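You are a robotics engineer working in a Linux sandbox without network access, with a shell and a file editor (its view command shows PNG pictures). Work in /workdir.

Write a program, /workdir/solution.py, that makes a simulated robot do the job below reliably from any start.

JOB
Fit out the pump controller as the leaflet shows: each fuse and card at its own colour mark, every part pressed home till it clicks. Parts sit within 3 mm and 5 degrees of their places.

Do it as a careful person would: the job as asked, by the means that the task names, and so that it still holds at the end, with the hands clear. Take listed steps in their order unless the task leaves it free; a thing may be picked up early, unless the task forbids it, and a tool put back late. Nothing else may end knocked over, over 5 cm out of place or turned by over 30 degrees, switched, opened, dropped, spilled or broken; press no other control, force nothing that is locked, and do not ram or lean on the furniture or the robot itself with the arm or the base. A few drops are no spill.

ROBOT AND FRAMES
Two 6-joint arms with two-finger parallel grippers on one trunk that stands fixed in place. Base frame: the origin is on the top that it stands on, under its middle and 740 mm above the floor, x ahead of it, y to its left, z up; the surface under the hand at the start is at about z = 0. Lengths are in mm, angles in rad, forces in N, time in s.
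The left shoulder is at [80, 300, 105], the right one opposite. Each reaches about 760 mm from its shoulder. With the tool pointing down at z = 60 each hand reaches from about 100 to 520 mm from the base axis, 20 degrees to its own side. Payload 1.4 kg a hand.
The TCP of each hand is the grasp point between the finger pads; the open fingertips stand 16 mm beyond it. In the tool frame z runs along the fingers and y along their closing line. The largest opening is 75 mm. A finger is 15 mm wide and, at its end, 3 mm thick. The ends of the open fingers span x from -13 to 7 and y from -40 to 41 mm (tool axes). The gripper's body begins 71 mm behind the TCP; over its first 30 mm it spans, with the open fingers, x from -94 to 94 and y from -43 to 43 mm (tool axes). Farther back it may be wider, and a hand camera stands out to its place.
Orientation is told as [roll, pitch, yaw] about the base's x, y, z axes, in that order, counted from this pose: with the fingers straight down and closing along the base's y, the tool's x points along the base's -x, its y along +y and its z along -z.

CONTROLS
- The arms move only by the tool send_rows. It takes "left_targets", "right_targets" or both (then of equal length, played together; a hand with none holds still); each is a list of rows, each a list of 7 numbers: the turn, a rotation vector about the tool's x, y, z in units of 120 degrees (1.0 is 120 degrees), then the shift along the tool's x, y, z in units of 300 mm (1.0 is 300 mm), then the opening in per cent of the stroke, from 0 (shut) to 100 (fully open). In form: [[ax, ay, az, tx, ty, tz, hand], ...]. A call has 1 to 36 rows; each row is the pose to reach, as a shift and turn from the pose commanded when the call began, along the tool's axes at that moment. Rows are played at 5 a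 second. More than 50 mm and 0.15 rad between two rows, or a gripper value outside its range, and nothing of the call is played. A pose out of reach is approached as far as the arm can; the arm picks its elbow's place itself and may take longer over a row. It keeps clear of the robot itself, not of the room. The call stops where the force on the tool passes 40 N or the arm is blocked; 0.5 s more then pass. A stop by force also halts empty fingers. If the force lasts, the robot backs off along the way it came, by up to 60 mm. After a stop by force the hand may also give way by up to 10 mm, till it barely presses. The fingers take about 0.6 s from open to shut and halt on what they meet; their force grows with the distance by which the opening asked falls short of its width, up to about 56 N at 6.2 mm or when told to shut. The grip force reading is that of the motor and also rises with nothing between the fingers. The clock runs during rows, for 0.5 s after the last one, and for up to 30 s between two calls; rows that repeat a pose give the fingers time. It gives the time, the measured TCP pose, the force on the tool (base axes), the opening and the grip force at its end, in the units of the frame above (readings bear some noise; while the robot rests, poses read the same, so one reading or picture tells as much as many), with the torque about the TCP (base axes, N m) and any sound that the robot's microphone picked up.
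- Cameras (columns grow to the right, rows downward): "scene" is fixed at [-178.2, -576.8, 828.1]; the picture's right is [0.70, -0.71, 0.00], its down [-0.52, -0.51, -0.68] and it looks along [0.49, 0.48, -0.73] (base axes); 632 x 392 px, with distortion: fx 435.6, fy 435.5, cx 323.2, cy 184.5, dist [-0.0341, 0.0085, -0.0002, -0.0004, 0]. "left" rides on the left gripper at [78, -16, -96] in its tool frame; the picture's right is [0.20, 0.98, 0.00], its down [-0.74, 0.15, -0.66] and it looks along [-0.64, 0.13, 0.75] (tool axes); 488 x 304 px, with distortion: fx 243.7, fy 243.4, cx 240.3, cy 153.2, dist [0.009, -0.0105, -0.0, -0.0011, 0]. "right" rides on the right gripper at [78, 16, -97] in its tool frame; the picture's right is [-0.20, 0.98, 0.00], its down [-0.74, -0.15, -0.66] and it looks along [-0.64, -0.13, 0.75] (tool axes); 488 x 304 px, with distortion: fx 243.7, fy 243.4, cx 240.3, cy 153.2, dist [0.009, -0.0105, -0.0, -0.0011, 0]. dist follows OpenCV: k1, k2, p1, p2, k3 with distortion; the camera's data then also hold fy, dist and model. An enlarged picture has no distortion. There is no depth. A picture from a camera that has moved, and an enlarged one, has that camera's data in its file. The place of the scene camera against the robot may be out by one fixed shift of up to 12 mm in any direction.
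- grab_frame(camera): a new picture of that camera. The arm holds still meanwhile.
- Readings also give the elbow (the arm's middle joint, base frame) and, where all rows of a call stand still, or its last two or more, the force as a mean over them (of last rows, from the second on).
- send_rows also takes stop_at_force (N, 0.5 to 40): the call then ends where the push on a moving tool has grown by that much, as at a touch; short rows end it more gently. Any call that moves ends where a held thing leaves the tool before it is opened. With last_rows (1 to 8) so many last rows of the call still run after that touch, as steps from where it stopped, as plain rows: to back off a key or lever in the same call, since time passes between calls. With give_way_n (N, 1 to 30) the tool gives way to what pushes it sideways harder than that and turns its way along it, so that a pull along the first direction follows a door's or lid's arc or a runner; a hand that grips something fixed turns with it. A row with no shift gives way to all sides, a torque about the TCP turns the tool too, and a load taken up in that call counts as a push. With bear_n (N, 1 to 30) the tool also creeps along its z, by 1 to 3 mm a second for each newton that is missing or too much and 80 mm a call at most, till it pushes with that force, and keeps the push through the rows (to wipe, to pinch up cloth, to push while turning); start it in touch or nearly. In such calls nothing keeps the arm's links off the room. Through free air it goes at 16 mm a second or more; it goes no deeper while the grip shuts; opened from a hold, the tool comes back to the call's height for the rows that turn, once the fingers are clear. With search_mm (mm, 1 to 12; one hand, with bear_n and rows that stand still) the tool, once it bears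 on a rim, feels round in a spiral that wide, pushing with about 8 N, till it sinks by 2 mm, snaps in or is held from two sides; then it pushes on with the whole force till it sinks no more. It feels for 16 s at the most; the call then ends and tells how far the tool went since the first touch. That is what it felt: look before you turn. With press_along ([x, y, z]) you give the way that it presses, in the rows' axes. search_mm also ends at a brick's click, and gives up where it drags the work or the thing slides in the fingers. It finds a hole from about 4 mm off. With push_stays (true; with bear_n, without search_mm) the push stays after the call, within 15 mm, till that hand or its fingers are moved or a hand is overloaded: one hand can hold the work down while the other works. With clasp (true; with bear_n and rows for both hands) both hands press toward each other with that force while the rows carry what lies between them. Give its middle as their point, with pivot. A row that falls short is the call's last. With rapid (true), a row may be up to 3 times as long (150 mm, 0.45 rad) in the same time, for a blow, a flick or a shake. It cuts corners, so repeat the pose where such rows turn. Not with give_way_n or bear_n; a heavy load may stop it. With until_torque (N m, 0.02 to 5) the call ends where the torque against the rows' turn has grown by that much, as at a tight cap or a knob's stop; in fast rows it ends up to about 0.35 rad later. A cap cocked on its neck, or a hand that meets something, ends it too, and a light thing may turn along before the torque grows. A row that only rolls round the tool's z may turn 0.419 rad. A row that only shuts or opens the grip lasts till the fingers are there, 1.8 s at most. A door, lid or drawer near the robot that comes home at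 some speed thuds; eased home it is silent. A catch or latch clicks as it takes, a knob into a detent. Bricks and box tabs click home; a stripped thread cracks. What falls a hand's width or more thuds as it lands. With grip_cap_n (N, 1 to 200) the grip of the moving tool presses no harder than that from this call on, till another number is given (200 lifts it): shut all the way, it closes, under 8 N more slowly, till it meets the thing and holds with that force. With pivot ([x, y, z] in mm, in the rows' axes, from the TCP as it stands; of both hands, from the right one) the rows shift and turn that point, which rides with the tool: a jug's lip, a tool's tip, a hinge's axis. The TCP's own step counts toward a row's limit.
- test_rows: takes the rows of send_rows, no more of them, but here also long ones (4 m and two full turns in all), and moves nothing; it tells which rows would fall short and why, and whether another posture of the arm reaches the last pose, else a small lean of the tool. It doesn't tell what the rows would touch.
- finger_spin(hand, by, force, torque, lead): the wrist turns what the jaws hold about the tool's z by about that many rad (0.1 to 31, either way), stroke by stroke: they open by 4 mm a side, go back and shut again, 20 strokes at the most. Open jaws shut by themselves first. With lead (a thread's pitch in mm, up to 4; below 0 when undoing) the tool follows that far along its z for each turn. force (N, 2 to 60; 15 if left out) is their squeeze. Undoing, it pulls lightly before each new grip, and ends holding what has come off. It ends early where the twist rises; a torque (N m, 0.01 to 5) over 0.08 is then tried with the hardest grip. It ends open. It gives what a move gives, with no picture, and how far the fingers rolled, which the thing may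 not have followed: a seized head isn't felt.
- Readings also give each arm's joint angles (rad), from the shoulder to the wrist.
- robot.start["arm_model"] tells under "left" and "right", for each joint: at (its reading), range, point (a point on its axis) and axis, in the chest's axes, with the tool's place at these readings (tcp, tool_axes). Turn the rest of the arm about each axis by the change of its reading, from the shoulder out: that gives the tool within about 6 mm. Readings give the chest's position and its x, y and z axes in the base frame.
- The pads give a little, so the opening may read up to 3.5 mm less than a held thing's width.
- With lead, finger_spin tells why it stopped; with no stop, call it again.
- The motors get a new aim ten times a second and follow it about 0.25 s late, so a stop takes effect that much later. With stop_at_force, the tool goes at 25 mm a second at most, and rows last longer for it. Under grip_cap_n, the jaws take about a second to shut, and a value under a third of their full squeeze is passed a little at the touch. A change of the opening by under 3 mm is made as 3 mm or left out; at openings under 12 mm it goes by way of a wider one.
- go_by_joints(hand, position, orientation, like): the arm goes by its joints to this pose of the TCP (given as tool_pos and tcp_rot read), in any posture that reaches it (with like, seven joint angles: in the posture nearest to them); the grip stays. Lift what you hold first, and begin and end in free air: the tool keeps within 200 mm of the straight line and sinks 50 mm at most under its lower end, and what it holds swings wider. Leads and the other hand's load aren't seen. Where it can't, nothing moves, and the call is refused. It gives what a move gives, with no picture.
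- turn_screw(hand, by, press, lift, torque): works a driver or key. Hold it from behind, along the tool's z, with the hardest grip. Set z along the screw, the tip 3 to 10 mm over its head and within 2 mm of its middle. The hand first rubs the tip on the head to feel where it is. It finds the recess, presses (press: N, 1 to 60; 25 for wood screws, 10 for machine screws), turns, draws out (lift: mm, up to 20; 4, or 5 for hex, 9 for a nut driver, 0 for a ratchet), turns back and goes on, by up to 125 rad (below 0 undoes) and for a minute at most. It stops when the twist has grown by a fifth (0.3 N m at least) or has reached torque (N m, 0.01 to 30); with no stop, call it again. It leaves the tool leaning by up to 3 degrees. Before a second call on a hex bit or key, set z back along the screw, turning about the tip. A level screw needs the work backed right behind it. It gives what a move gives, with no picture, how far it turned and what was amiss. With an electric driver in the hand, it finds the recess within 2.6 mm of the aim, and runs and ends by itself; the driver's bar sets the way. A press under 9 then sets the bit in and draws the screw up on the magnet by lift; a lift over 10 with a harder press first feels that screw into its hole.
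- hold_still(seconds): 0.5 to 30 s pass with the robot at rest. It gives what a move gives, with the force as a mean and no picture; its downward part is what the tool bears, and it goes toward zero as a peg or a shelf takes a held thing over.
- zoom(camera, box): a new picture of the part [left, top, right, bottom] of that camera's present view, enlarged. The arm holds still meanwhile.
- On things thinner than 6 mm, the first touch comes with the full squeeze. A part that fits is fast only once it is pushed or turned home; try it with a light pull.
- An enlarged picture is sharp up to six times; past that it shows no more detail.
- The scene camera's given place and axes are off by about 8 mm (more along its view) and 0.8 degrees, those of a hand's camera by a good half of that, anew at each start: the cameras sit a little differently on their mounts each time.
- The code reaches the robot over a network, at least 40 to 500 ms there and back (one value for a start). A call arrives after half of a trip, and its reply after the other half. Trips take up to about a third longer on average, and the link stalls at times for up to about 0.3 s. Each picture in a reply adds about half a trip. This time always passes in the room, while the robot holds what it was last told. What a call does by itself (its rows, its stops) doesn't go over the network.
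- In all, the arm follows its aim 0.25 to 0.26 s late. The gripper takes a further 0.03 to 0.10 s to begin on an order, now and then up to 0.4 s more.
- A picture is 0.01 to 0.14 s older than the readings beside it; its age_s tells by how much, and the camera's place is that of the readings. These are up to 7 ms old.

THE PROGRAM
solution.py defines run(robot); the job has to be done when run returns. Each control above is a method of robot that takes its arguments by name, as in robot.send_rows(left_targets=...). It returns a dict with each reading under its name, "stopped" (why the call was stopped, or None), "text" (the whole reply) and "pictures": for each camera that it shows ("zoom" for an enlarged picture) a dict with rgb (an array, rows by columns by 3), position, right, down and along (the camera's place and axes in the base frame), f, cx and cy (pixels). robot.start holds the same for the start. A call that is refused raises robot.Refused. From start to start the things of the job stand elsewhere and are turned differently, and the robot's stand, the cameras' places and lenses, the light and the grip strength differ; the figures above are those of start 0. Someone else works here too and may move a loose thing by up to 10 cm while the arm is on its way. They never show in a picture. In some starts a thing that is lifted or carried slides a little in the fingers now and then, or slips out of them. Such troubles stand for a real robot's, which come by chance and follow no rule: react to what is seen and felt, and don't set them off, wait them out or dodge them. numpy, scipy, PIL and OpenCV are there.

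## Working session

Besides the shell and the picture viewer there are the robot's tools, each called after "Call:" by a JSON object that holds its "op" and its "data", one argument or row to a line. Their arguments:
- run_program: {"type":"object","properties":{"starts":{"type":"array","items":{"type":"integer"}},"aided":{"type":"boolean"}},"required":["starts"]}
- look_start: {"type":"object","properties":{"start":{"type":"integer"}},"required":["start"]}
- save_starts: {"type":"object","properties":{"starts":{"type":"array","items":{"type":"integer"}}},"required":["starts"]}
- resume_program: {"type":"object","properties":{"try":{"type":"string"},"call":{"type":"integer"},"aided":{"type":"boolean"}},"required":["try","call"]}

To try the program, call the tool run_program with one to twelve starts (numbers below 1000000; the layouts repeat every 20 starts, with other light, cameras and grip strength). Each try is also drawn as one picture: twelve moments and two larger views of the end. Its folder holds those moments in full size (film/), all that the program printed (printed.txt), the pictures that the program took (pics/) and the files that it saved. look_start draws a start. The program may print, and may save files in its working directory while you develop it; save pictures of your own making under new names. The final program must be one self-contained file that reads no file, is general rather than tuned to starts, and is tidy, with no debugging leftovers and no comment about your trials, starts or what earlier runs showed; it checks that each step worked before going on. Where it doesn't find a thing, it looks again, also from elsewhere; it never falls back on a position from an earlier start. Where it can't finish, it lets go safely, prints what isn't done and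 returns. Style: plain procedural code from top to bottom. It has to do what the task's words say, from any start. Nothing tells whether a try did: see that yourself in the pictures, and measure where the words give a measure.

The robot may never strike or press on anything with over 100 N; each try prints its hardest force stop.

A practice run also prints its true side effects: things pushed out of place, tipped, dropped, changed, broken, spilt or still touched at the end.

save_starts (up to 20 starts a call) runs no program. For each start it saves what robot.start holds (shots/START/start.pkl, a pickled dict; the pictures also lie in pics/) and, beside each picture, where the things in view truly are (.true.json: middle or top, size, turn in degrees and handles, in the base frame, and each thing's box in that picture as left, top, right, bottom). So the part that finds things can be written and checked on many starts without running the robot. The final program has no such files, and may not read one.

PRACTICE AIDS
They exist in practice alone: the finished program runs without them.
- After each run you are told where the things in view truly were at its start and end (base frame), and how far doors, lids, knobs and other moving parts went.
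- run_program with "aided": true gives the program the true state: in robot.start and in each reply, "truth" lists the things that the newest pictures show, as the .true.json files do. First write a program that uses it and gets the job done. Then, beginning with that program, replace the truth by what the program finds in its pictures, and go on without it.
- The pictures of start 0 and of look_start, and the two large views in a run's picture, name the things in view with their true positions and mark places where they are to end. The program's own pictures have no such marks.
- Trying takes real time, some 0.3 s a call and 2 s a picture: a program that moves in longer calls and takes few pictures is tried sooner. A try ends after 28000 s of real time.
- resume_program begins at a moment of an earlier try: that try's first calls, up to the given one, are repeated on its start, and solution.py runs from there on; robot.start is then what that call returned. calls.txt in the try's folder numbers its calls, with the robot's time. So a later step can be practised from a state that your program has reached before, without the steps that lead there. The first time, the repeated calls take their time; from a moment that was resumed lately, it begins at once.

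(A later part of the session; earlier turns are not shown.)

```bash
cd /workdir; cat src/d_parts.py src/e_find.py
```

```text
# ---------------------------------------------------------------- the parts, as boxes
# A part's frame has its origin where it meets the top of its socket, and the kit's axes once it is fitted.

CHIP = 0, -1.6, 22, 38


def pins(kind, colour, length, top=0):
    return [block(colour, x, y, long_x - 0.65, long_y - 0.65, -length, top)[0] for x, y, long_x, long_y in HOLES[kind]]


def part_rows(kind, own):
    if kind == "fuse":
        return block(own, 0, 0, 4.3, 18.2, 0, 9.4) + block(own, 0, 0, 5.05, 19, 9.4, 11.9) + pins(kind, "metal", 7.1)
    if kind == "plug":
        rows = block("green", 0, 0, 6.35, 18.8, -7.9, 0) + block("green", -1.9, 0, 13.9, 20.3, 0, 12.5) + block("green", -1.2, 0, 12.5, 20.3, 12.5, 15)
        for y in np.arange(-1.5, 2) * 5.08:
            rows += paint("pit", -1.1, y, 3.2, 3.2, 15) + block("pit", -8.86, y, 0.03, 3.4, 4.8, 8.2)
        return rows
    if kind == "relay":
        return (block("grey", 0, 0, 25.5, 25.5, 0, 3) + block("black", 0, 0, 25.3, 25.3, 3, 25.9) + pins(kind, "metal", 10.9)
                + paint("print", 0.5, 0, 19, 19, 25.9) + paint("orange", -11, 0, 1.9, 16.8, 25.9))
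    if kind == "card":
        return block("card", 0, 0, 1.6, 64, 0, 26.9) + block(own, 0, 0, 10.9, 63.6, 26.9, 35.8) + pins(kind, "gold", 7.8)
    if kind == "converter":
        return (block("metal", 0, 0, 24.8, 31.8, 0.4, 12) + block("white", 0, 0, 22.9, 29.9, 12, 12.9)
                + paint("blue", 0, 12.9, 21, 2.8, 12.9) + pins(kind, "gold", 7, 0.4))
    if kind == "wireless":
        return block("purple", 0, 0, 34, 25, 2, 3.7) + block("metal", -3.05, 0, 19.8, 14.8, 3.7, 8.9) + pins(kind, "gold", 7, 4.7)
    if kind == "processor":
        rows = block("card", 0, 0, 34, 55.8, 2, 3.7) + block("black", *CHIP, 3.7, 10.9) + block("metal", 0, 24.2, 7.2, 7.7, 3.7, 6.2)
        for _, y, long_x, long_y in HOLES["cooler"]:
            rows += paint("hole", 0, CHIP[1] + y, long_x, long_y, 10.9)
        return rows + paint("metal", *CHIP[:2], 17.2, 17.2, 10.9) + pins(kind, "gold", 7, 4.7)
    fins = [block("brass", 0, y, 21.9, 1.55, 2.85, 14.8)[0] for y in np.linspace(-18.25, 18.25, 9)]
    return block("brass", 0, 0, 21.9, 38, 0, 2.85) + fins + pins(kind, "black", 6)


def skin(model, step):
    """Points all over a model's boxes."""
    points = []
    for low, high in zip(model["lo"][model["hard"]], model["hi"][model["hard"]]):
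        ticks = [np.linspace(a, b, int(np.ceil((b - a) / step)) + 1) if b - a > 1.3 else [(a + b) / 2] for a, b in zip(low, high)]
        grid = np.stack(np.meshgrid(*ticks), -1).reshape(-1, 3)
        points.append(grid[(np.minimum(grid - low, high - grid) < 0.7).any(1)])
    return np.concatenate(points)


def part_model(name):
    """Twins are the turns that leave a part as it is; mistakes are those that a picture may confuse with it."""
    kind = name.split()[-1]
    model = solid(part_rows(kind, name.split()[0]))
    middle, half = model["middle"], pose(turn(np.pi * EZ))
    mistakes = {"relay": [pose(turn(k * np.pi / 2 * EZ)) for k in (1, 2, 3)], "fuse": [about(middle, np.pi * EY)],
                "cooler": [about(middle, np.pi * EY)], "plug": [about(middle, np.pi * axis) for axis in (EX, EZ)]}
    return dict(model, kind=kind, skin=skin(model, 5), twins=[np.eye(4), half][:1 + (kind in ("fuse", "cooler"))],
                mistakes=mistakes.get(kind, [about(middle, np.pi * EZ)]))


ORDER = (["wireless", "converter", "processor", "cooler"] + [colour + " fuse" for colour in FUSE_COLOURS]
         + ["plug"] * 4 + ["relay"] * 4 + [colour + " card" for colour in CARD_COLOURS])
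MODELS = {name: part_model(name) for name in ORDER}
KIT = solid(kit_rows())
GROUND = {key: KIT[key][KIT["hard"]] for key in ("lo", "hi")}


def seats(name):
    """Where a part may be fitted; the cooler goes on the processor."""
    kind = MODELS[name]["kind"]
    if kind == "cooler":
        return [seats("processor")[0] @ shift(0, CHIP[1], 10.9)]
    places = [shift(top) for each, top, _ in SOCKETS if each == kind]
    marks = {"fuse": FUSE_COLOURS, "card": CARD_COLOURS}.get(kind)
    return [places[marks.index(name.split()[0])]] if marks else places
# ---------------------------------------------------------------- finding a part's pose in a picture

CELLS, MARGIN, SPINS = 24, 7, 24
COARSE = 2.0, 1.5, 1.0, 0.8, 0.5, 0.3
TEMPLATES = {}


def sphere(count):
    z = (np.arange(count) + 0.5) * 2 / count - 1
    angle = np.arange(count) * np.pi * (3 - 5 ** 0.5)
    return np.c_[np.sqrt(1 - z * z) * np.cos(angle), np.sqrt(1 - z * z) * np.sin(angle), z]


def facing(direction):
    """Axes whose z runs along a direction."""
    x = unit(np.cross(EY if abs(direction[1]) < 0.9 else EX, direction))
    return np.array([x, np.cross(direction, x), direction]).T


def pooled(image, factor):
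    return cv2.resize(image, None, fx=1 / factor, fy=1 / factor, interpolation=cv2.INTER_AREA).reshape(
        image.shape[0] // factor, image.shape[1] // factor, -1)


def templates(name):
    """A part's colours and edge directions on a coarse grid, as seen from all round."""
    model = MODELS[name]
    colours = list(dict.fromkeys(model["colour"]))
    kind = name.split()[-1]
    if kind not in TEMPLATES:
        cell, fine = np.linalg.norm(model["size"]) / (CELLS - 1), CELLS * 2
        view = dict(f=600 / cell, c=np.full(2, (fine - 1) / 2), rgb=np.zeros((fine, fine)), up=-EZ)
        pixels, turns, maps = pixel_grid(view, 1) - 0.5, [facing(d).T for d in sphere(220)], []
        for R in turns:
            scene = [(model, pose(R, 300 * EZ - R @ model["middle"]))]
            seen = cast(view, scene, pixels)["colour"].reshape(fine, fine, 1)
            line = outline(dict(view, f=view["f"] * 4, c=view["c"] * 4 + 1.5, rgb=np.zeros((fine * 4, fine * 4))), scene, 0, 3)
            edges = np.zeros((CELLS, CELLS, 4), np.float32)
            u, v = (line["pixels"] // 8).astype(int).T
            way = np.round(np.arctan2(line["across"][:, 1], line["across"][:, 0]) / (np.pi / 4)).astype(int) % 4
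            np.add.at(edges, (v, u, way), 0.4)
            maps.append(np.dstack([pooled((seen == colours).astype(np.float32), 2), np.minimum(edges, 1)]).ravel())
        TEMPLATES[kind] = cell, np.array(turns), np.array(maps, np.float16)
    return colours, *TEMPLATES[kind]


def evidence(view, colours):
    """For each pixel of the halved picture: how much better these colours fit than what is known to be there."""
    return np.stack([odds(view["tone"], view["known"], colour) * view["open"] for colour in colours], -1).astype(np.float32)


def rough_poses(view, name, place, count):
    """The poses near a place at which a part's templates fit best; half of them lie flat on a face."""
    colours, cell, turns, maps = templates(name)
    model, camera = MODELS[name], view["camera"]
    centre = apply(inverse(camera), place)
    distance, side = np.linalg.norm(centre), CELLS + 2 * MARGIN
    K = np.array([[view["f"], 0, view["c"][0]], [0, view["f"], view["c"][1]], [0, 0, 1]])
    step = cell / 3 / distance
    patch = np.array([[step, 0, -step * (side * 3 - 1) / 2], [0, step, -step * (side * 3 - 1) / 2], [0, 0, 1]])
    blur = max(0.3, 0.4 * step * view["f"])
    image = cv2.GaussianBlur(np.sqrt(view["image"] + 0.02), (0, 0), blur)
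    votes = [cv2.GaussianBlur(layer, (0, 0), blur / 2) for layer in cv2.split(evidence(view, colours))]
    halve = np.array([[0.5, 0, -0.25], [0, 0.5, -0.25], [0, 0, 1]])
    maps, scores, shifts, frames = maps.astype(np.float32), [], [], []
    for spin in np.arange(SPINS) * 2 * np.pi / SPINS:
        axes = facing(centre / distance) @ turn(spin * EZ)

        def warped(layer, to_layer, border):
            return cv2.warpPerspective(layer, to_layer @ axes @ patch, (side * 3, side * 3),
                                       flags=cv2.WARP_INVERSE_MAP | cv2.INTER_LINEAR, borderMode=border)

        small = warped(image, K, cv2.BORDER_REPLICATE)
        gx, gy = cv2.Sobel(small, -1, 1, 0) / 8, cv2.Sobel(small, -1, 0, 1) / 8
        along, skew, total = (gx * gx - gy * gy).sum(2), (2 * gx * gy).sum(2), (gx * gx + gy * gy).sum(2)
        edges = np.maximum(np.dstack([along, skew, -along, -skew]), 0) / (total + 0.02 ** 2)[..., None]
        edges = 2.5 * (pooled(cv2.dilate(edges, np.ones((3, 3))), 3) - 0.25)
        edges *= pooled(warped(view["open"], halve @ K, cv2.BORDER_CONSTANT), 3)
        features = np.dstack([pooled(warped(layer, halve @ K, cv2.BORDER_CONSTANT), 3) for layer in votes] + [edges])
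        windows = np.lib.stride_tricks.sliding_window_view(features, (CELLS, CELLS, features.shape[2]))
        score = maps @ windows.reshape((2 * MARGIN + 1) ** 2, -1).T
        scores.append(score.max(1))
        shifts.append(score.argmax(1))
        frames.append(camera[:3, :3] @ axes)
    scores, shifts = np.ravel(scores), np.ravel(shifts)
    rotations = (np.array(frames)[:, None] @ turns).reshape(-1, 3, 3)
    flat = np.abs(rotations[:, 2]).max(1) > np.cos(13 * DEG)
    chosen, found = [], []
    for n in range(count):
        free = np.ones(len(scores), bool) if n % 2 else flat.copy()
        for R in chosen:
            for twin in model["twins"]:
                free &= np.einsum("nij,ij->n", rotations, R @ twin[:3, :3]) < 1 + 2 * np.cos(25 * DEG)
        best = np.where(free, scores, -1e9).argmax()
        row, column = divmod(shifts[best], 2 * MARGIN + 1)
        ray = frames[best // len(turns)] @ ((column - MARGIN) * cell, (row - MARGIN) * cell, distance)
        chosen.append(rotations[best])
        found.append((scores[best] * cell ** 2, pose(rotations[best], camera[:3, 3] + ray - rotations[best] @ model["middle"])))
    return found


def information(angle, distance):
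    return np.diag([1 / (angle * DEG) ** 2] * 3 + [1 / distance ** 2] * 3)


def shots_of(views, model, T):
    """The views as shots for fitting a part, each with the known boxes that lie near the part in the picture."""
    shots = []
    for view in views:
        centre = apply(inverse(view["camera"]) @ T, model["middle"])
        others = []
        for other, local in placed(view["things"], view["camera"]):
            middles = apply(local, (other["lo"] + other["hi"]) / 2)
            off = np.linalg.norm(np.cross(middles, unit(centre)), axis=1) - np.linalg.norm(other["hi"] - other["lo"], axis=1) / 2
            keep = off < np.linalg.norm(model["size"]) / 2 + 15
            if keep.any():
                others.append(({key: other[key][keep] for key in ("lo", "hi", "corners", "colour")}, local))
        shots.append((view, view["camera"], others))
    return shots


def appraise(shots, model, T):
    """How well a pose explains the pictures: in all, and on average over its faces and its edges."""
    score, faces, edges = 0.0, [np.zeros(1)], [np.zeros(1)]
    for view, camera, others in shots:
        local = inverse(camera) @ T
        scene = [(model, local)] + others
        flat = project(view, apply(local, model["corners"].reshape(-1, 3))) / 2
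        low, high = np.maximum(flat.min(0), 0).astype(int), np.minimum(flat.max(0) + 1, view["known"].shape[::-1]).astype(int)
        if (high <= low).any():
            continue
        stride = int(np.sqrt(np.prod(high - low) / 1500)) + 1
        rows, columns = (grid.ravel() for grid in np.mgrid[low[1]:high[1]:stride, low[0]:high[0]:stride])
        hit = cast(view, scene, np.c_[columns, rows] * 2 + 0.5)
        own = (hit["thing"] == 0) & (view["open"][rows, columns] > 0)
        rows, columns = rows[own], columns[own]
        faces.append(odds(view["tone"][rows, columns], view["known"][rows, columns], hit["colour"][own]))
        scale = view["f"] / np.linalg.norm(apply(local, model["middle"]))
        line = outline(view, scene, 0, 2 + scale / 2)
        score += faces[-1].sum() * (2 * stride) ** 2
        if len(line["pixels"]):
            offset, clear = match_edges(view, line, 2 + int(scale / 3))
            edges.append(clear * np.exp(-0.5 * (offset / (0.8 + 0.15 * scale)) ** 2))
            score += (edges[-1] - 0.2).sum() * (2 + scale / 2) * (6 + 6 * scale)
    return dict(score=score, colour=np.concatenate(faces).mean(), support=np.concatenate(edges).mean())


def ground(points):
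    """The height of the kit's top under points."""
    tops = GROUND
    inside = ((points[:, None, :2] > tops["lo"][:, :2]) & (points[:, None, :2] < tops["hi"][:, :2])).all(2)
    return (inside * tops["hi"][:, 2]).max(1)


def lowered(model, T, eye):
    """The pose slid along the line of sight till the part rests on the kit."""
    way = unit(apply(T, model["middle"]) - eye)
    for _ in range(2):
        points = apply(T, model["skin"])
        T = shift(way * np.clip(np.sort(points[:, 2] - ground(points))[2], -12, 40) / max(-way[2], 0.3)) @ T
    return T


def refine(views, model, T, reaches=(0.8, 0.5, 0.3)):
    """A lying part's pose fitted to the edges that the views show within so many mm, with its worth in square mm."""
    shots = shots_of(views, model, T)
    scales = np.array([view["f"] / np.linalg.norm(apply(T, model["middle"]) - view["camera"][:3, 3]) for view in views])
    for stage in np.array_split(reaches, len(reaches) // 3):
        prior = information(8, 4)
        prior[3:, 3:] += np.outer(T[2, :3], T[2, :3]) / 2.0 ** 2
        fit = fit_edges(shots, model, T, prior, np.int32(2 + scales[0] * stage), model["middle"], spacing=3 + scales[0])
        T = fit["T"]
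    fit.update(appraise(shots, model, T))
    return dict(fit, worth=fit["score"] / np.sum(scales ** 2) * plausibility(model, T))


def plausibility(model, T):
    """Parts mostly rest flat on the kit or stand in their holders, and seldom lie on their heads."""
    if any(kind == model["kind"] and max(np.divide(gap(T, shift(top)), (2.5, 5))) < 1 for kind, top, _ in HOLDERS):
        return 1.1
    points = apply(T, model["skin"])
    clearance = np.sort(points[:, 2] - ground(points))[2]
    return 1 - 0.12 * (T[2, 2] < -0.7) - 0.05 * (np.abs(T[2, :3]).max() < 0.94) - np.clip(0.03 * (abs(clearance) - 2), 0, 0.12)


def ranked(model, fits):
    """The fits that differ from one another, the best first."""
    kept = []
    for fit in sorted(fits, key=lambda each: -each["worth"]):
        if all(gap(fit["T"] @ twin, other["T"])[1] > 20 for other in kept for twin in model["twins"]):
            kept.append(fit)
    return kept


def identify(views, name, place, count=6):
    """The best fitting poses of a part near a place, the best first."""
    model, eye = MODELS[name], views[0]["camera"][:3, 3]
    fits = [refine(views, model, lowered(model, T, eye), COARSE) for _, T in rough_poses(views[0], name, place, count)]
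    fits += [refine(views, model, shift(top)) for kind, top, _ in HOLDERS if kind == model["kind"] and np.linalg.norm((place - top)[:2]) < 25]
    return ranked(model, fits)


def weigh(views, name, place, known):
    """A part's possible poses in the light of the newest view and of those before it, the best first."""
    model = MODELS[name]

    def judge(T):
        joint = refine(views[::-1], model, T, COARSE if len(views) > 1 else COARSE[3:])
        alone = [refine([view], model, joint["T"]) for view in views]
        means = {key: np.mean([fit[key] for fit in alone]) for key in ("worth", "colour", "support")}
        return dict(joint, **means, newest=alone[-1])

    fits = ranked(model, [judge(T) for T in known + [fit["T"] for fit in identify(views[-1:], name, place)[:4]]])
    return ranked(model, fits + [judge(fits[0]["T"] @ twist) for twist in model["mistakes"]])


def edge_maps(view, blur):
    """For six directions: how clearly an edge runs across that direction within so many pixels."""
    image = cv2.GaussianBlur(np.sqrt(view["image"] + 0.02), (0, 0), 0.5 + blur / 5)
    gx, gy = cv2.Sobel(image, -1, 1, 0) / 8, cv2.Sobel(image, -1, 0, 1) / 8
    along, skew, total = (gx * gx - gy * gy).sum(2), (2 * gx * gy).sum(2), (gx * gx + gy * gy).sum(2)
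    total += (0.03 / (1 + blur / 5)) ** 2
    maps = [np.maximum(along * math.cos(k * np.pi / 3) + skew * math.sin(k * np.pi / 3), 0) / total for k in range(6)]
    return np.array([cv2.GaussianBlur(cv2.dilate(layer, np.ones((int(blur / 2) * 2 + 1,) * 2)), (0, 0), blur / 2) for layer in maps])


def scan(shot, model, anchor, doubt, count):
    """Try many poses within the doubt round a pose; the few that lay the part's outline and colours best on the picture."""
    view, camera, others = shot
    local, middle, chance = inverse(camera) @ anchor, model["middle"], np.random.default_rng(0)
    scale, prior = view["f"] / np.linalg.norm(apply(local, middle)), np.linalg.inv(doubt)
    colours = np.unique(model["colour"])
    votes, best = evidence(view, colours), np.zeros((1, 6))
    for tries, stride, blur in ((3000, 100, 1.1), (1500, 0.8, 0.7), (1500, 0.4, 0.45), (1000, 0.2, 0.3), (1000, 0.1, 0.2)):
        now = nudge(local, best[0], middle)
        line = outline(view, [(model, now)] + others, 0, 2 + scale / 2)
        line = some(line, chance.permutation(len(line["points"]))[:160])
        pixels = project(view, apply(now, middle + chance.uniform(-0.5, 0.5, (120, 3)) * model["size"]))
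        hit = cast(view, [(model, now)] + others, pixels)
        own, n = hit["thing"] == 0, len(line["points"])
        if n < 5 or not own.any():
            break
        faces = apply(inverse(now), (np.c_[(pixels - view["c"]) / view["f"], np.ones(len(pixels))] * hit["depth"][:, None])[own])
        way = np.round(np.arctan2(line["across"][:, 1], line["across"][:, 0]) * 6 / np.pi).astype(int) % 6
        rows = edge_rows(view, now, line, middle) / (stride * scale)
        root = np.linalg.cholesky(np.linalg.inv(prior * (0.7 if stride > 1 else 2) + rows.T @ rows / n * 3))
        steps = np.r_[best, best[chance.integers(len(best), size=tries)] + chance.normal(size=(tries, 6)) @ root.T]
        turns = np.float32(local[:3, :3] @ Rotation.from_rotvec(steps[:, :3]).as_matrix())
        seen = np.float32(np.r_[line["points"], faces] - middle) @ turns.transpose(0, 2, 1) + np.float32(apply(local, middle + steps[:, 3:]))[:, None]
        u, v = np.moveaxis(np.clip(project(view, seen) + 0.5, 0, np.array(votes.shape[1::-1]) * 2 - 1).astype(int), -1, 0)
        edges = (edge_maps(view, 1 + blur * scale)[way, v[:, :n], u[:, :n]] - 0.3) * view["open"][v[:, :n] // 2, u[:, :n] // 2]
        hues = votes[v[:, n:] // 2, u[:, n:] // 2, np.searchsorted(colours, hit["colour"][own])]
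        score = edges.mean(1) + 0.1 * hues.mean(1) - 0.003 * (steps @ prior * steps).sum(1)
        best = steps[np.argsort(-score)[:40]]
    found = []
    for step in best:
        if len(found) < count and all((step - other) @ prior @ (step - other) > 0.25 for other in found):
            found.append(step)
    return [nudge(anchor, step, middle) for step in found]


def track(view, model, T, doubt):
    """A part's pose in a picture, given its last known pose and the doubt in that (a covariance in the part's axes)."""
    shots, prior, fits = shots_of([view], model, T), np.linalg.inv(doubt), []
    scale = view["f"] / np.linalg.norm(apply(inverse(view["camera"]) @ T, model["middle"]))
    reaches = [int(2 + scale * reach) for reach in (0.6, 0.5, 0.4, 0.3, 0.2, 0.2)]
    for guess in scan(shots[0], model, T, doubt, 3) + [T]:
        fit = fit_edges(shots, model, guess, prior * 2, reaches, model["middle"], T, 2 + scale / 2)
        fits.append(dict(fit, doubt=np.linalg.inv(prior + fit["info"] / 20), **appraise(shots, model, fit["T"])))
    return max(fits, key=lambda fit: fit["score"])
```

```bash
cd /workdir; cat src/f_arm.py src/g_space.py src/h_move.py
```

```text
# ---------------------------------------------------------------- the arm's kinematics
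# Joint angles here: bearing, shoulder, elbow and wrist pitch, wrist swing and roll; all zero for an arm stretched ahead.

SIDES = {"left": 1, "right": -1}
SHOULDER_OUT, SHOULDER_UP, UPPER_ARM, FOREARM, WRIST = 20.0, 105.0, 264.0, 252.2, 74.1
WRIST_IN_TOOL = np.array([-44.0, 0, -166.2])
TIP = np.array([0, 0, 16.0])


def spun(axis, angle):
    R = np.zeros(np.shape(angle) + (3, 3))
    a, b = (axis + 1) % 3, (axis + 2) % 3
    R[..., axis, axis] = 1
    R[..., a, a] = R[..., b, b] = np.cos(angle)
    R[..., b, a], R[..., a, b] = np.sin(angle), -np.sin(angle)
    return R


def linkage(q):
    """Points on the joints, their axes and the tool's pose, from the arm's foot. Takes one posture or many."""
    q = np.moveaxis(q, -1, 0)
    plane = spun(2, q[0])
    upper, fore, link = (plane @ spun(1, pitch) for pitch in np.cumsum(q[1:4], 0))
    shoulder = plane @ (SHOULDER_OUT, 0, SHOULDER_UP)
    elbow = shoulder + UPPER_ARM * upper[..., 0]
    wrist = elbow + FOREARM * fore[..., 0]
    centre = wrist + WRIST * link[..., 0]
    T = np.zeros(q.shape[1:] + (4, 4))
    T[..., :3, :3] = link @ spun(1, np.pi / 2) @ spun(0, q[4]) @ spun(2, q[5])
    T[..., :3, 3], T[..., 3, 3] = centre - T[..., :3, :3] @ WRIST_IN_TOOL, 1
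    axes = plane[..., 2], plane[..., 1], plane[..., 1], plane[..., 1], -link[..., 2], T[..., :3, 2]
    return np.stack([shoulder * EZ, shoulder, elbow, wrist, centre, centre], -2), np.stack(axes, -2), T


def forward(q):
    return linkage(q)[2]


def backward(T):
    """The joint angles for tool poses, elbow up; out of reach, the elbow comes out straight."""
    centre = T[..., :3, 3] + T[..., :3, :3] @ WRIST_IN_TOOL
    bearing = np.arctan2(centre[..., 1], centre[..., 0])
    R = spun(2, -bearing) @ T[..., :3, :3]
    pitch = np.arctan2(-R[..., 2, 2], R[..., 0, 2])
    pitch += 2 * np.pi * (pitch < -2)
    R = spun(1, -pitch - np.pi / 2) @ R
    out = np.hypot(centre[..., 0], centre[..., 1]) - WRIST * np.cos(pitch) - SHOULDER_OUT
    up = centre[..., 2] + WRIST * np.sin(pitch) - SHOULDER_UP
    elbow = np.arccos(np.clip((out ** 2 + up ** 2 - UPPER_ARM ** 2 - FOREARM ** 2) / (2 * UPPER_ARM * FOREARM), -1, 1))
    shoulder = -np.arctan2(up, out) - np.arctan2(FOREARM * np.sin(elbow), UPPER_ARM + FOREARM * np.cos(elbow))
    shoulder -= 2 * np.pi * (shoulder > 1)
    swing, roll = np.arctan2(-R[..., 1, 2], R[..., 2, 2]), np.arctan2(-R[..., 0, 1], R[..., 0, 0])
    return np.stack([bearing, shoulder, elbow, pitch - shoulder - elbow, swing, roll], -1)


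def gravity_torques(q):
    """The torques (N m) that the weights of the wrist and the hand put on the joints."""
    points, axes, T = linkage(q)
    masses = (((points[..., 1, :] + points[..., 2, :]) / 2, 1.0, 2), ((points[..., 2, :] + points[..., 3, :]) / 2, 0.8, 3),
              (points[..., 4, :], 0.75, 4), (T[..., :3, :] @ (-40, 0, -85, 1), 0.7, 6))
    return sum((np.cross(place[..., None, :] - points, -9.81e-3 * mass * EZ) * axes).sum(-1) * (np.arange(6) < moved_by)
               for place, mass, moved_by in masses)


# ---------------------------------------------------------------- what the readings really mean
# A Kalman filter per arm learns, from its camera's pictures: the foot's place (0:6), joint offsets (6:12), sag under
# the arm's weight (12:18), the camera's mount (18:24) and what is left over near the present posture (24:30).

FIRST_DOUBT = np.r_[np.array([0.6, 0.6, 1.5]) * DEG, 20, 20, 4, np.array([0.7, 0.7, 0.7, 2.5, 2.5, 2.5]) * DEG,
                    np.array([0.001, 0.05, 0.05, 0.6, 0.4, 0.001]) * DEG, [0.5 * DEG] * 3, [5] * 3, [0.18 * DEG] * 3, [0.6] * 3]
LEFT_OVER = slice(24, 30)
CREEP = np.r_[0, 0, 0.01 * DEG, 0.06, 0.06, np.zeros(25)]


def read_pose(reply, name):
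    return pose(Rotation.from_euler("xyz", reply[name + "_tcp_rot"]).as_matrix() @ DOWN, reply[name + "_tool_pos"])


def camera_pose(picture):
    axes = Rotation.from_matrix(np.array([picture["right"], picture["down"], picture["along"]]).T).as_matrix()
    return pose(axes, picture["position"])


def new_arm(name, start, stand):
    foot = shift(60, 300 * SIDES[name], 0)
    arm = dict(name=name, foot=foot, base=stand @ foot, state=np.zeros(30), doubt=np.diag(FIRST_DOUBT ** 2),
               mount=inverse(read_pose(start, name)) @ camera_pose(start["pictures"][name]),
               opening=FULL_OPENING, part=None, hues=[], fixes=0)
    take_reading(arm, start)
    arm["fixed_at"] = arm["q"]
    return arm


def take_reading(arm, reply):
    arm.update(q=backward(inverse(arm["foot"]) @ read_pose(reply, arm["name"])), width=reply[arm["name"] + "_width"])


def nearness(arm, q):
    return np.exp(-0.5 * np.sum((q - arm["fixed_at"]) ** 2, -1) / 0.45 ** 2)


def base_pose(arm, state):
    return arm["base"] @ pose(turn(state[:3]), state[3:6])


def tool_pose(arm, q=None, state=None):
    q, state = arm["q"] if q is None else q, arm["state"] if state is None else state
    T = base_pose(arm, state) @ forward(q + state[6:12] + state[12:18] * gravity_torques(q))
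    return nudge(T, state[LEFT_OVER] * nearness(arm, q), TIP) if q.ndim == 1 else T


def mount_pose(arm, state=None):
    return nudge(np.eye(4), (arm["state"] if state is None else state)[18:24], TIP) @ arm["mount"]


def posture(arm, T):
    """The joint readings at which the tool truly has these poses."""
    state = arm["state"]
    true = backward(inverse(base_pose(arm, state)) @ T)
    q = true - state[6:12] - state[12:18] * gravity_torques(true - state[6:12])
    return q + true - backward(inverse(base_pose(arm, state)) @ tool_pose(arm, q)) if q.ndim == 1 else q


def forget(arm):
    """Let the local remainder fade with the way that the arm has gone; the kit may have crept, too."""
    keep = np.ones(30)
    keep[LEFT_OVER] = 0.985 * nearness(arm, arm["q"])
    arm["state"], arm["fixed_at"] = arm["state"] * keep, arm["q"]
    arm["doubt"] = arm["doubt"] * np.outer(keep, keep) + np.diag((1 - keep ** 2) * FIRST_DOUBT ** 2 + CREEP ** 2)


def sensitivity(arm, seen, pivot):
    """A pose that depends on the filter's state, and how it moves with that state."""
    T = seen(arm["state"])
    moves = inverse(T) @ np.array([seen(arm["state"] + step) for step in np.diag(FIRST_DOUBT * 1e-3)])
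    return T, np.c_[turn_vector(moves), moves[:, :3] @ np.r_[pivot, 1] - pivot].T / (FIRST_DOUBT * 1e-3)


def learn(arm, seen, pivot, fit):
    """Take in a pose that was fitted with the filter's own forecast as its prior."""
    for last in (False, False, True):
        T, H = sensitivity(arm, seen, pivot)
        prior = np.linalg.inv(H @ arm["doubt"] @ H.T)
        gain = arm["doubt"] @ H.T @ prior
        arm["state"] = arm["state"] + gain @ departure(T, fit["T"], pivot)
        if last:
            arm["doubt"] = arm["doubt"] - gain @ (np.linalg.inv(prior) - np.linalg.inv(prior + fit["info"])) @ gain.T
# ---------------------------------------------------------------- the hand's shape

FINGER_DEPTH = np.array([-16, -14.5, -8, 0, 8, 16, 25, 34, 43, 51, 60])
FINGER_BACK = np.array([-3.9, -5.5, -11.4, -17.9, -25.1, -32.6, -41.9, -54, -68, -91.5, -94])
FINGER_THICK = np.array([1.7, 2.95, 3.83, 5.13, 6.1, 8.14, 11.7, 15.2, 19, 21, 23])
HAND_BOXES = np.array([((-94, -43, -81), (9, 43, -59)), ((-91, -28, -140), (-16, 28, -81)), ((-16, -30, -125), (98, 30, -88))], float)
FULL_OPENING = 75.0


def finger_section(z):
    """Back edge, front edge and thickness of a finger at a height along the tool."""
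    return np.interp(-z, FINGER_DEPTH, FINGER_BACK), 7 + (16 - z) / 25, np.interp(-z, FINGER_DEPTH, FINGER_THICK)


def signed(*excess):
    return np.sqrt(sum(np.maximum(e, 0) ** 2 for e in excess)) + np.minimum(functools.reduce(np.maximum, excess), 0)


def box_gap(points, low, high):
    return signed(*np.moveaxis(np.maximum(low - points, points - high), -1, 0))


def finger_gap(points, shut, wide):
    """Distance from points in the tool's frame to the room that the fingers sweep between two openings."""
    x, y, z = points[..., 0], np.abs(points[..., 1]), points[..., 2]
    back, front, thick = finger_section(z)
    return signed(np.maximum(z - 16, -60 - z), np.maximum((back - x) * 0.75, x - front), np.maximum(shut / 2 - y, y - wide / 2 - thick))


def hand_gap(points, shut, wide):
    return functools.reduce(np.minimum, [box_gap(points, *box) for box in HAND_BOXES], finger_gap(points, shut, wide))


def hand_skin():
    """Points on the shut hand, and the way that each goes as it opens."""
    points = []
    for z, count in ((16, 4), (12, 3), (7, 3), (1, 4), (-7, 3), (-16, 4), (-28, 4), (-40, 4), (-51, 4)):
        back, front, thick = finger_section(z)
        points += [(x, side * y, z, side) for x in np.linspace(back, front, count) for y in (0, thick) for side in (-1, 1)]
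    for (low, high), counts in zip(HAND_BOXES, ((4, 3, 2), (2, 2, 2), (3, 2, 2))):
        points += [point + (0,) for point in itertools.product(*map(np.linspace, low, high, counts))]
    points = np.array(points, np.float32)
    return points[:, :3], points[:, 3:] * EY.astype(np.float32)


HAND_SKIN, HAND_SPREAD = hand_skin()


def hand_points(width):
    return HAND_SKIN + HAND_SPREAD * np.asarray(width, np.float32)[..., None, None] / 2


@functools.lru_cache(None)
def hand_mask(width, margin):
    """The hand as boxes that hide what lies behind them."""
    rows = [("hidden", HAND_BOXES[0, 0] - margin, HAND_BOXES[0, 1] + margin)]
    heights = 16, 14, 11, 8, 4, 0, -4, -8, -12, -16, -21, -26, -31, -36, -42, -48, -60
    for top, bottom in zip(heights, heights[1:]):
        back, front, thick = finger_section(bottom)
        inner = width / 2 - min(margin, 0.2 + margin / 2)
        rows += [("hidden", (back - margin, inner, bottom), (front + margin, width / 2 + thick + margin, top + margin)),
                 ("hidden", (back - margin, -width / 2 - thick - margin, bottom), (front + margin, -inner, top + margin))]
    return solid(rows)


# ---------------------------------------------------------------- room to move

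LOWEST = np.array([-2.0, -3.05, 0.2, -1.28, -1.4, -2.04])
HIGHEST = np.array([2.0, 0.3, 2.75, 1.765, 1.4, 2.04])
BALL_RADII = np.array([52, 45, 40, 40, 52, 46, 40, 40, 40, 46, 46, 36, 38, 32, 26, 28, 28, 28, 28, 30, 20])
HAND_BALLS = np.array([(-44, 0, -125), (-50, 0, -95), (80, 0, -107), (25, 0, -105), (-72, 22, -65), (-72, -22, -65),
                       (-12, 22, -65), (-12, -22, -65), (-22, 0, -28), (-4, 0, 0)], float)
SHELF = np.array([(10, 425, 335), (430, 1100, 520)], float)
TRAVEL_HEIGHT = 76.0


def joint_room(q):
    return np.minimum(q - LOWEST, HIGHEST - q).min(-1)


def balls(arm, q):
    """The middles of balls that cover the arm, from its foot to its fingertips."""
    points, axes, T = linkage(q + arm["state"][6:12])
    foot, shoulder, elbow, wrist, centre = np.moveaxis(points, -2, 0)[:5]
    along = unit(wrist - elbow)
    corner = elbow + 14 * along + 58 * np.cross(along, axes[..., 2, :])
    links = [foot * 0.45, shoulder] + [shoulder + (elbow - shoulder) * share for share in (0.33, 0.66, 1)]
    links += [corner + (wrist - corner) * share for share in (0, 0.25, 0.5, 0.75, 1)] + [centre - 22 * axes[..., 4, :]]
    return apply(base_pose(arm, arm["state"]), np.concatenate([np.stack(links, -2), apply(T, HAND_BALLS)], -2))


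def room_gap(arm, q):
    """How far the arm stays from the walls, the shelf, the leaflet, the camera's stand and the bench."""
    middles = balls(arm, q)
    x, y, z = np.moveaxis(middles, -1, 0)
    leaflet = signed((222 + 0.41 * z - x) * 0.925, np.abs(y) - 235, z - 300)
    gaps = functools.reduce(np.minimum, [415 - x, y + 695, leaflet, box_gap(middles, *SHELF)]) - BALL_RADII
    stand = apply(arm["base"] @ inverse(arm["foot"]), np.linspace((-10, 20, 20), (-169, 18, 569), 7))
    pole = np.linalg.norm(middles[..., None, :] - stand, axis=-1).min(-1) - 50 - BALL_RADII
    return functools.reduce(np.minimum, [gaps.min(-1), pole.min(-1), (z - BALL_RADII)[..., 4:12].min(-1) - 50])


def own_gap(arm, q):
    """How far the hand stays from its own arm's foot and upper arm."""
    middles = balls(arm, q)
    gaps = np.linalg.norm(middles[..., 11:, None, :] - middles[..., None, :4, :], axis=-1) - BALL_RADII[11:, None] - BALL_RADII[:4]
    return gaps.min((-1, -2))


def arms_gap(arm, q, other, other_q):
    """How far two arms stay apart, leaving out hand against hand."""
    gaps = np.linalg.norm(balls(arm, q)[..., None, :] - balls(other, other_q)[..., None, :, :], axis=-1) - BALL_RADII[:, None] - BALL_RADII
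    gaps[..., 12:, 12:] = 1e3
    return gaps.min((-1, -2))


def load_points(arm):
    """Points on the hand and on what it holds, in the tool's frame."""
    points = hand_points(max(arm["width"], arm["opening"]))
    return points if arm["part"] is None else np.r_[points, apply(arm["in_hand"], arm["part"]["model"]["skin"])]


def path_gap(arm, other, path):
    """For each posture: the least distance to the room and to the other arm, less what is wanted there."""
    T, other_T = tool_pose(arm, path), tool_pose(other)
    gaps = np.minimum(np.minimum(room_gap(arm, path), own_gap(arm, path)) - 6, arms_gap(arm, path, other, other["q"]) - 8)
    for i in np.flatnonzero(np.linalg.norm(T[:, :3, 3] - other_T[:3, 3], axis=1) < 330):
        between = inverse(other_T) @ T[i]
        gaps[i] = min(gaps[i], hand_gap(apply(between, load_points(arm)), 0, other["width"]).min() - 8,
                      hand_gap(apply(inverse(between), load_points(other)), 0, arm["width"]).min() - 8)
    return gaps


def lowest_point(arm, T):
    return (T[..., 2, :3] @ load_points(arm).T).min(-1) + T[..., 2, 3]


def spread(corners, step=0.06):
    """Postures along straight lines between the given ones."""
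    legs = [np.linspace(a, b, int(np.abs(b - a).max() / step) + 2)[1:] for a, b in zip(corners, corners[1:])]
    return np.concatenate([corners[:1]] + legs)


def raised(arm, q):
    """A posture above the given one, high enough to travel; far out, the tool has to lean and draw in for that."""
    T = tool_pose(arm, q)
    if lowest_point(arm, T) >= TRAVEL_HEIGHT:
        return q
    out = unit((T[:3, 3] - arm["base"][:3, 3]) * (1, 1, 0))
    for lean, inward in itertools.product(range(0, 50, 6), (0, 25)):
        high = shift(-inward * out) @ about(apply(T, TIP), lean * DEG * np.cross(out, EZ)) @ T
        above = posture(arm, shift(0, 0, TRAVEL_HEIGHT + 3 - lowest_point(arm, high)) @ high)
        if joint_room(above) > 0:
            break
    return np.clip(above, LOWEST, HIGHEST)


def tucked(bearing, roll=0.0):
    return np.array([bearing, -2.0, 1.85, 1.38, 0, roll])


def route(arm, other, goal):
    """A free way to a posture, or None."""
    first, last = raised(arm, arm["q"]), raised(arm, goal)
    middle, up = (first + last) / 2, np.array([0, -0.2, -0.05, 0, 0, 0])
    detours = [[], [middle + up * 0.5], [middle + up * 1.2], [tucked(middle[0], middle[5])], [last + up], [first + up],
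               [tucked(first[0], first[5]), tucked(last[0], last[5])]]
    chance = np.random.default_rng(0)
    detours += [[end + chance.normal(0, scatter, 6) * (1, 0.6, 0.6, 1, 1, 1) for end in ends]
                for scatter in np.linspace(0.15, 0.6, 40) for ends in ((middle,), (first, last))]
    allowed = min(0, path_gap(arm, other, np.array([arm["q"], first, last, goal])).min() - 1)
    if path_gap(arm, other, np.array([last, goal])).min() < -6:
        return None
    for detour in detours:
        if all(joint_room(via) > 0 for via in detour):
            path = spread([first] + detour + [last])
            if lowest_point(arm, tool_pose(arm, path)).min() > TRAVEL_HEIGHT - 4 and path_gap(arm, other, path).min() > allowed:
                return spread([arm["q"], first] + detour + [last, goal], 0.02)
    return None
# ---------------------------------------------------------------- moving

def other_arm(job, arm):
    return job["arms"]["right" if arm["name"] == "left" else "left"]


def send(job, arm, steps, opening=None, **options):
    """Play poses that are given in the tool's present axes."""
    if opening is not None:
        arm["opening"] = float(np.clip(opening, 0, FULL_OPENING))
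    steps = np.array(steps)
    rows = np.c_[turn_vector(steps) / (120 * DEG), steps[:, :3, 3] / 300, np.full(len(steps), arm["opening"] * 100 / FULL_OPENING)]
    reply = job["robot"].send_rows(**{arm["name"] + "_targets": rows.tolist()}, **options)
    for each in job["arms"].values():
        take_reading(each, reply)
    return reply


def follow(job, arm, path, opening=None, pace=1.0):
    """Run through closely spaced postures, easing in and out. Returns why it stopped, if it did."""
    poses = forward(path)
    steps = inverse(poses[:-1]) @ poses[1:]
    cost = np.maximum(np.linalg.norm(steps[:, :3, 3], axis=1) / 44, np.linalg.norm(turn_vector(steps), axis=1) / 0.132) / pace
    clock = np.r_[0, np.cumsum(cost + 1e-6)]
    strides = np.r_[0.5, np.ones(int(np.ceil(max(clock[-1] - 1.3, 0)))), 0.55, 0.25]
    moments = np.cumsum(strides) * clock[-1] / strides.sum()
    poses = forward(np.stack([np.interp(moments, clock, angles) for angles in path.T], 1))
    origin = forward(arm["q"])
    for chunk in np.array_split(poses, (len(poses) - 1) // 36 + 1):
        reply = send(job, arm, inverse(origin) @ chunk, opening)
        origin = chunk[-1]
        if reply["stopped"]:
            return reply["stopped"]
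    return None


def travel(job, arm, goal, opening=None):
    """Go to a posture over everything on the bench; the other arm makes way if it has to."""
    other = other_arm(job, arm)
    for _ in range(3):
        path = route(arm, other, goal)
        if path is None and other["part"] is None and park(job, other):
            path = route(arm, other, goal)
        if path is None:
            return False
        if not follow(job, arm, path, opening):
            return True
    return False


def park(job, arm):
    for bearing in (0.3, 0, -0.3, 0.7):
        goal = tucked(bearing * SIDES[arm["name"]])
        if np.abs(goal - arm["q"]).max() < 0.05:
            return True
        path = route(arm, other_arm(job, arm), goal)
        if path is not None:
            return not follow(job, arm, path)
    return False


def line(start, end, count):
    step = inverse(start) @ end
    spin, tip = turn_vector(step), apply(step, TIP) - TIP
    return np.array([nudge(start, np.r_[spin, tip] * share, TIP) for share in np.linspace(0, 1, count)])


def glide(job, arm, T, opening=None, pace=0.3):
    """Move the fingertips straight to a pose."""
    path = np.array([posture(arm, step) for step in line(tool_pose(arm), T, 7)])
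    return follow(job, arm, np.clip(path, LOWEST - 0.012, HIGHEST + 0.012), opening, pace)


def steal_up(job, arm, T, way, within, tries=4, point=TIP):
    """Bring the tool to a pose along a direction. Each joint takes a short run-up, so that its friction always lags alike."""
    for _ in range(tries):
        goal = posture(arm, T)
        run = goal - posture(arm, shift(-5 * way) @ T)
        run = np.sign(run) * np.maximum(np.abs(run), RUN_UP)
        send(job, arm, inverse(forward(arm["q"])) @ forward(goal - run * np.array(SHARES)[:, None]))
        distance, angle = gap(tool_pose(arm), T, point)
        note("steal", departure(T, tool_pose(arm), point) / ([DEG] * 3 + [1] * 3), (arm["q"] - goal) * 1e3)
        if np.hypot(distance, angle * 0.5) < within or distance > 10:
            break
    return distance


RUN_UP, SHARES = 0.014, (1, 1, 0.6, 0.3, 0.1, 0)
```

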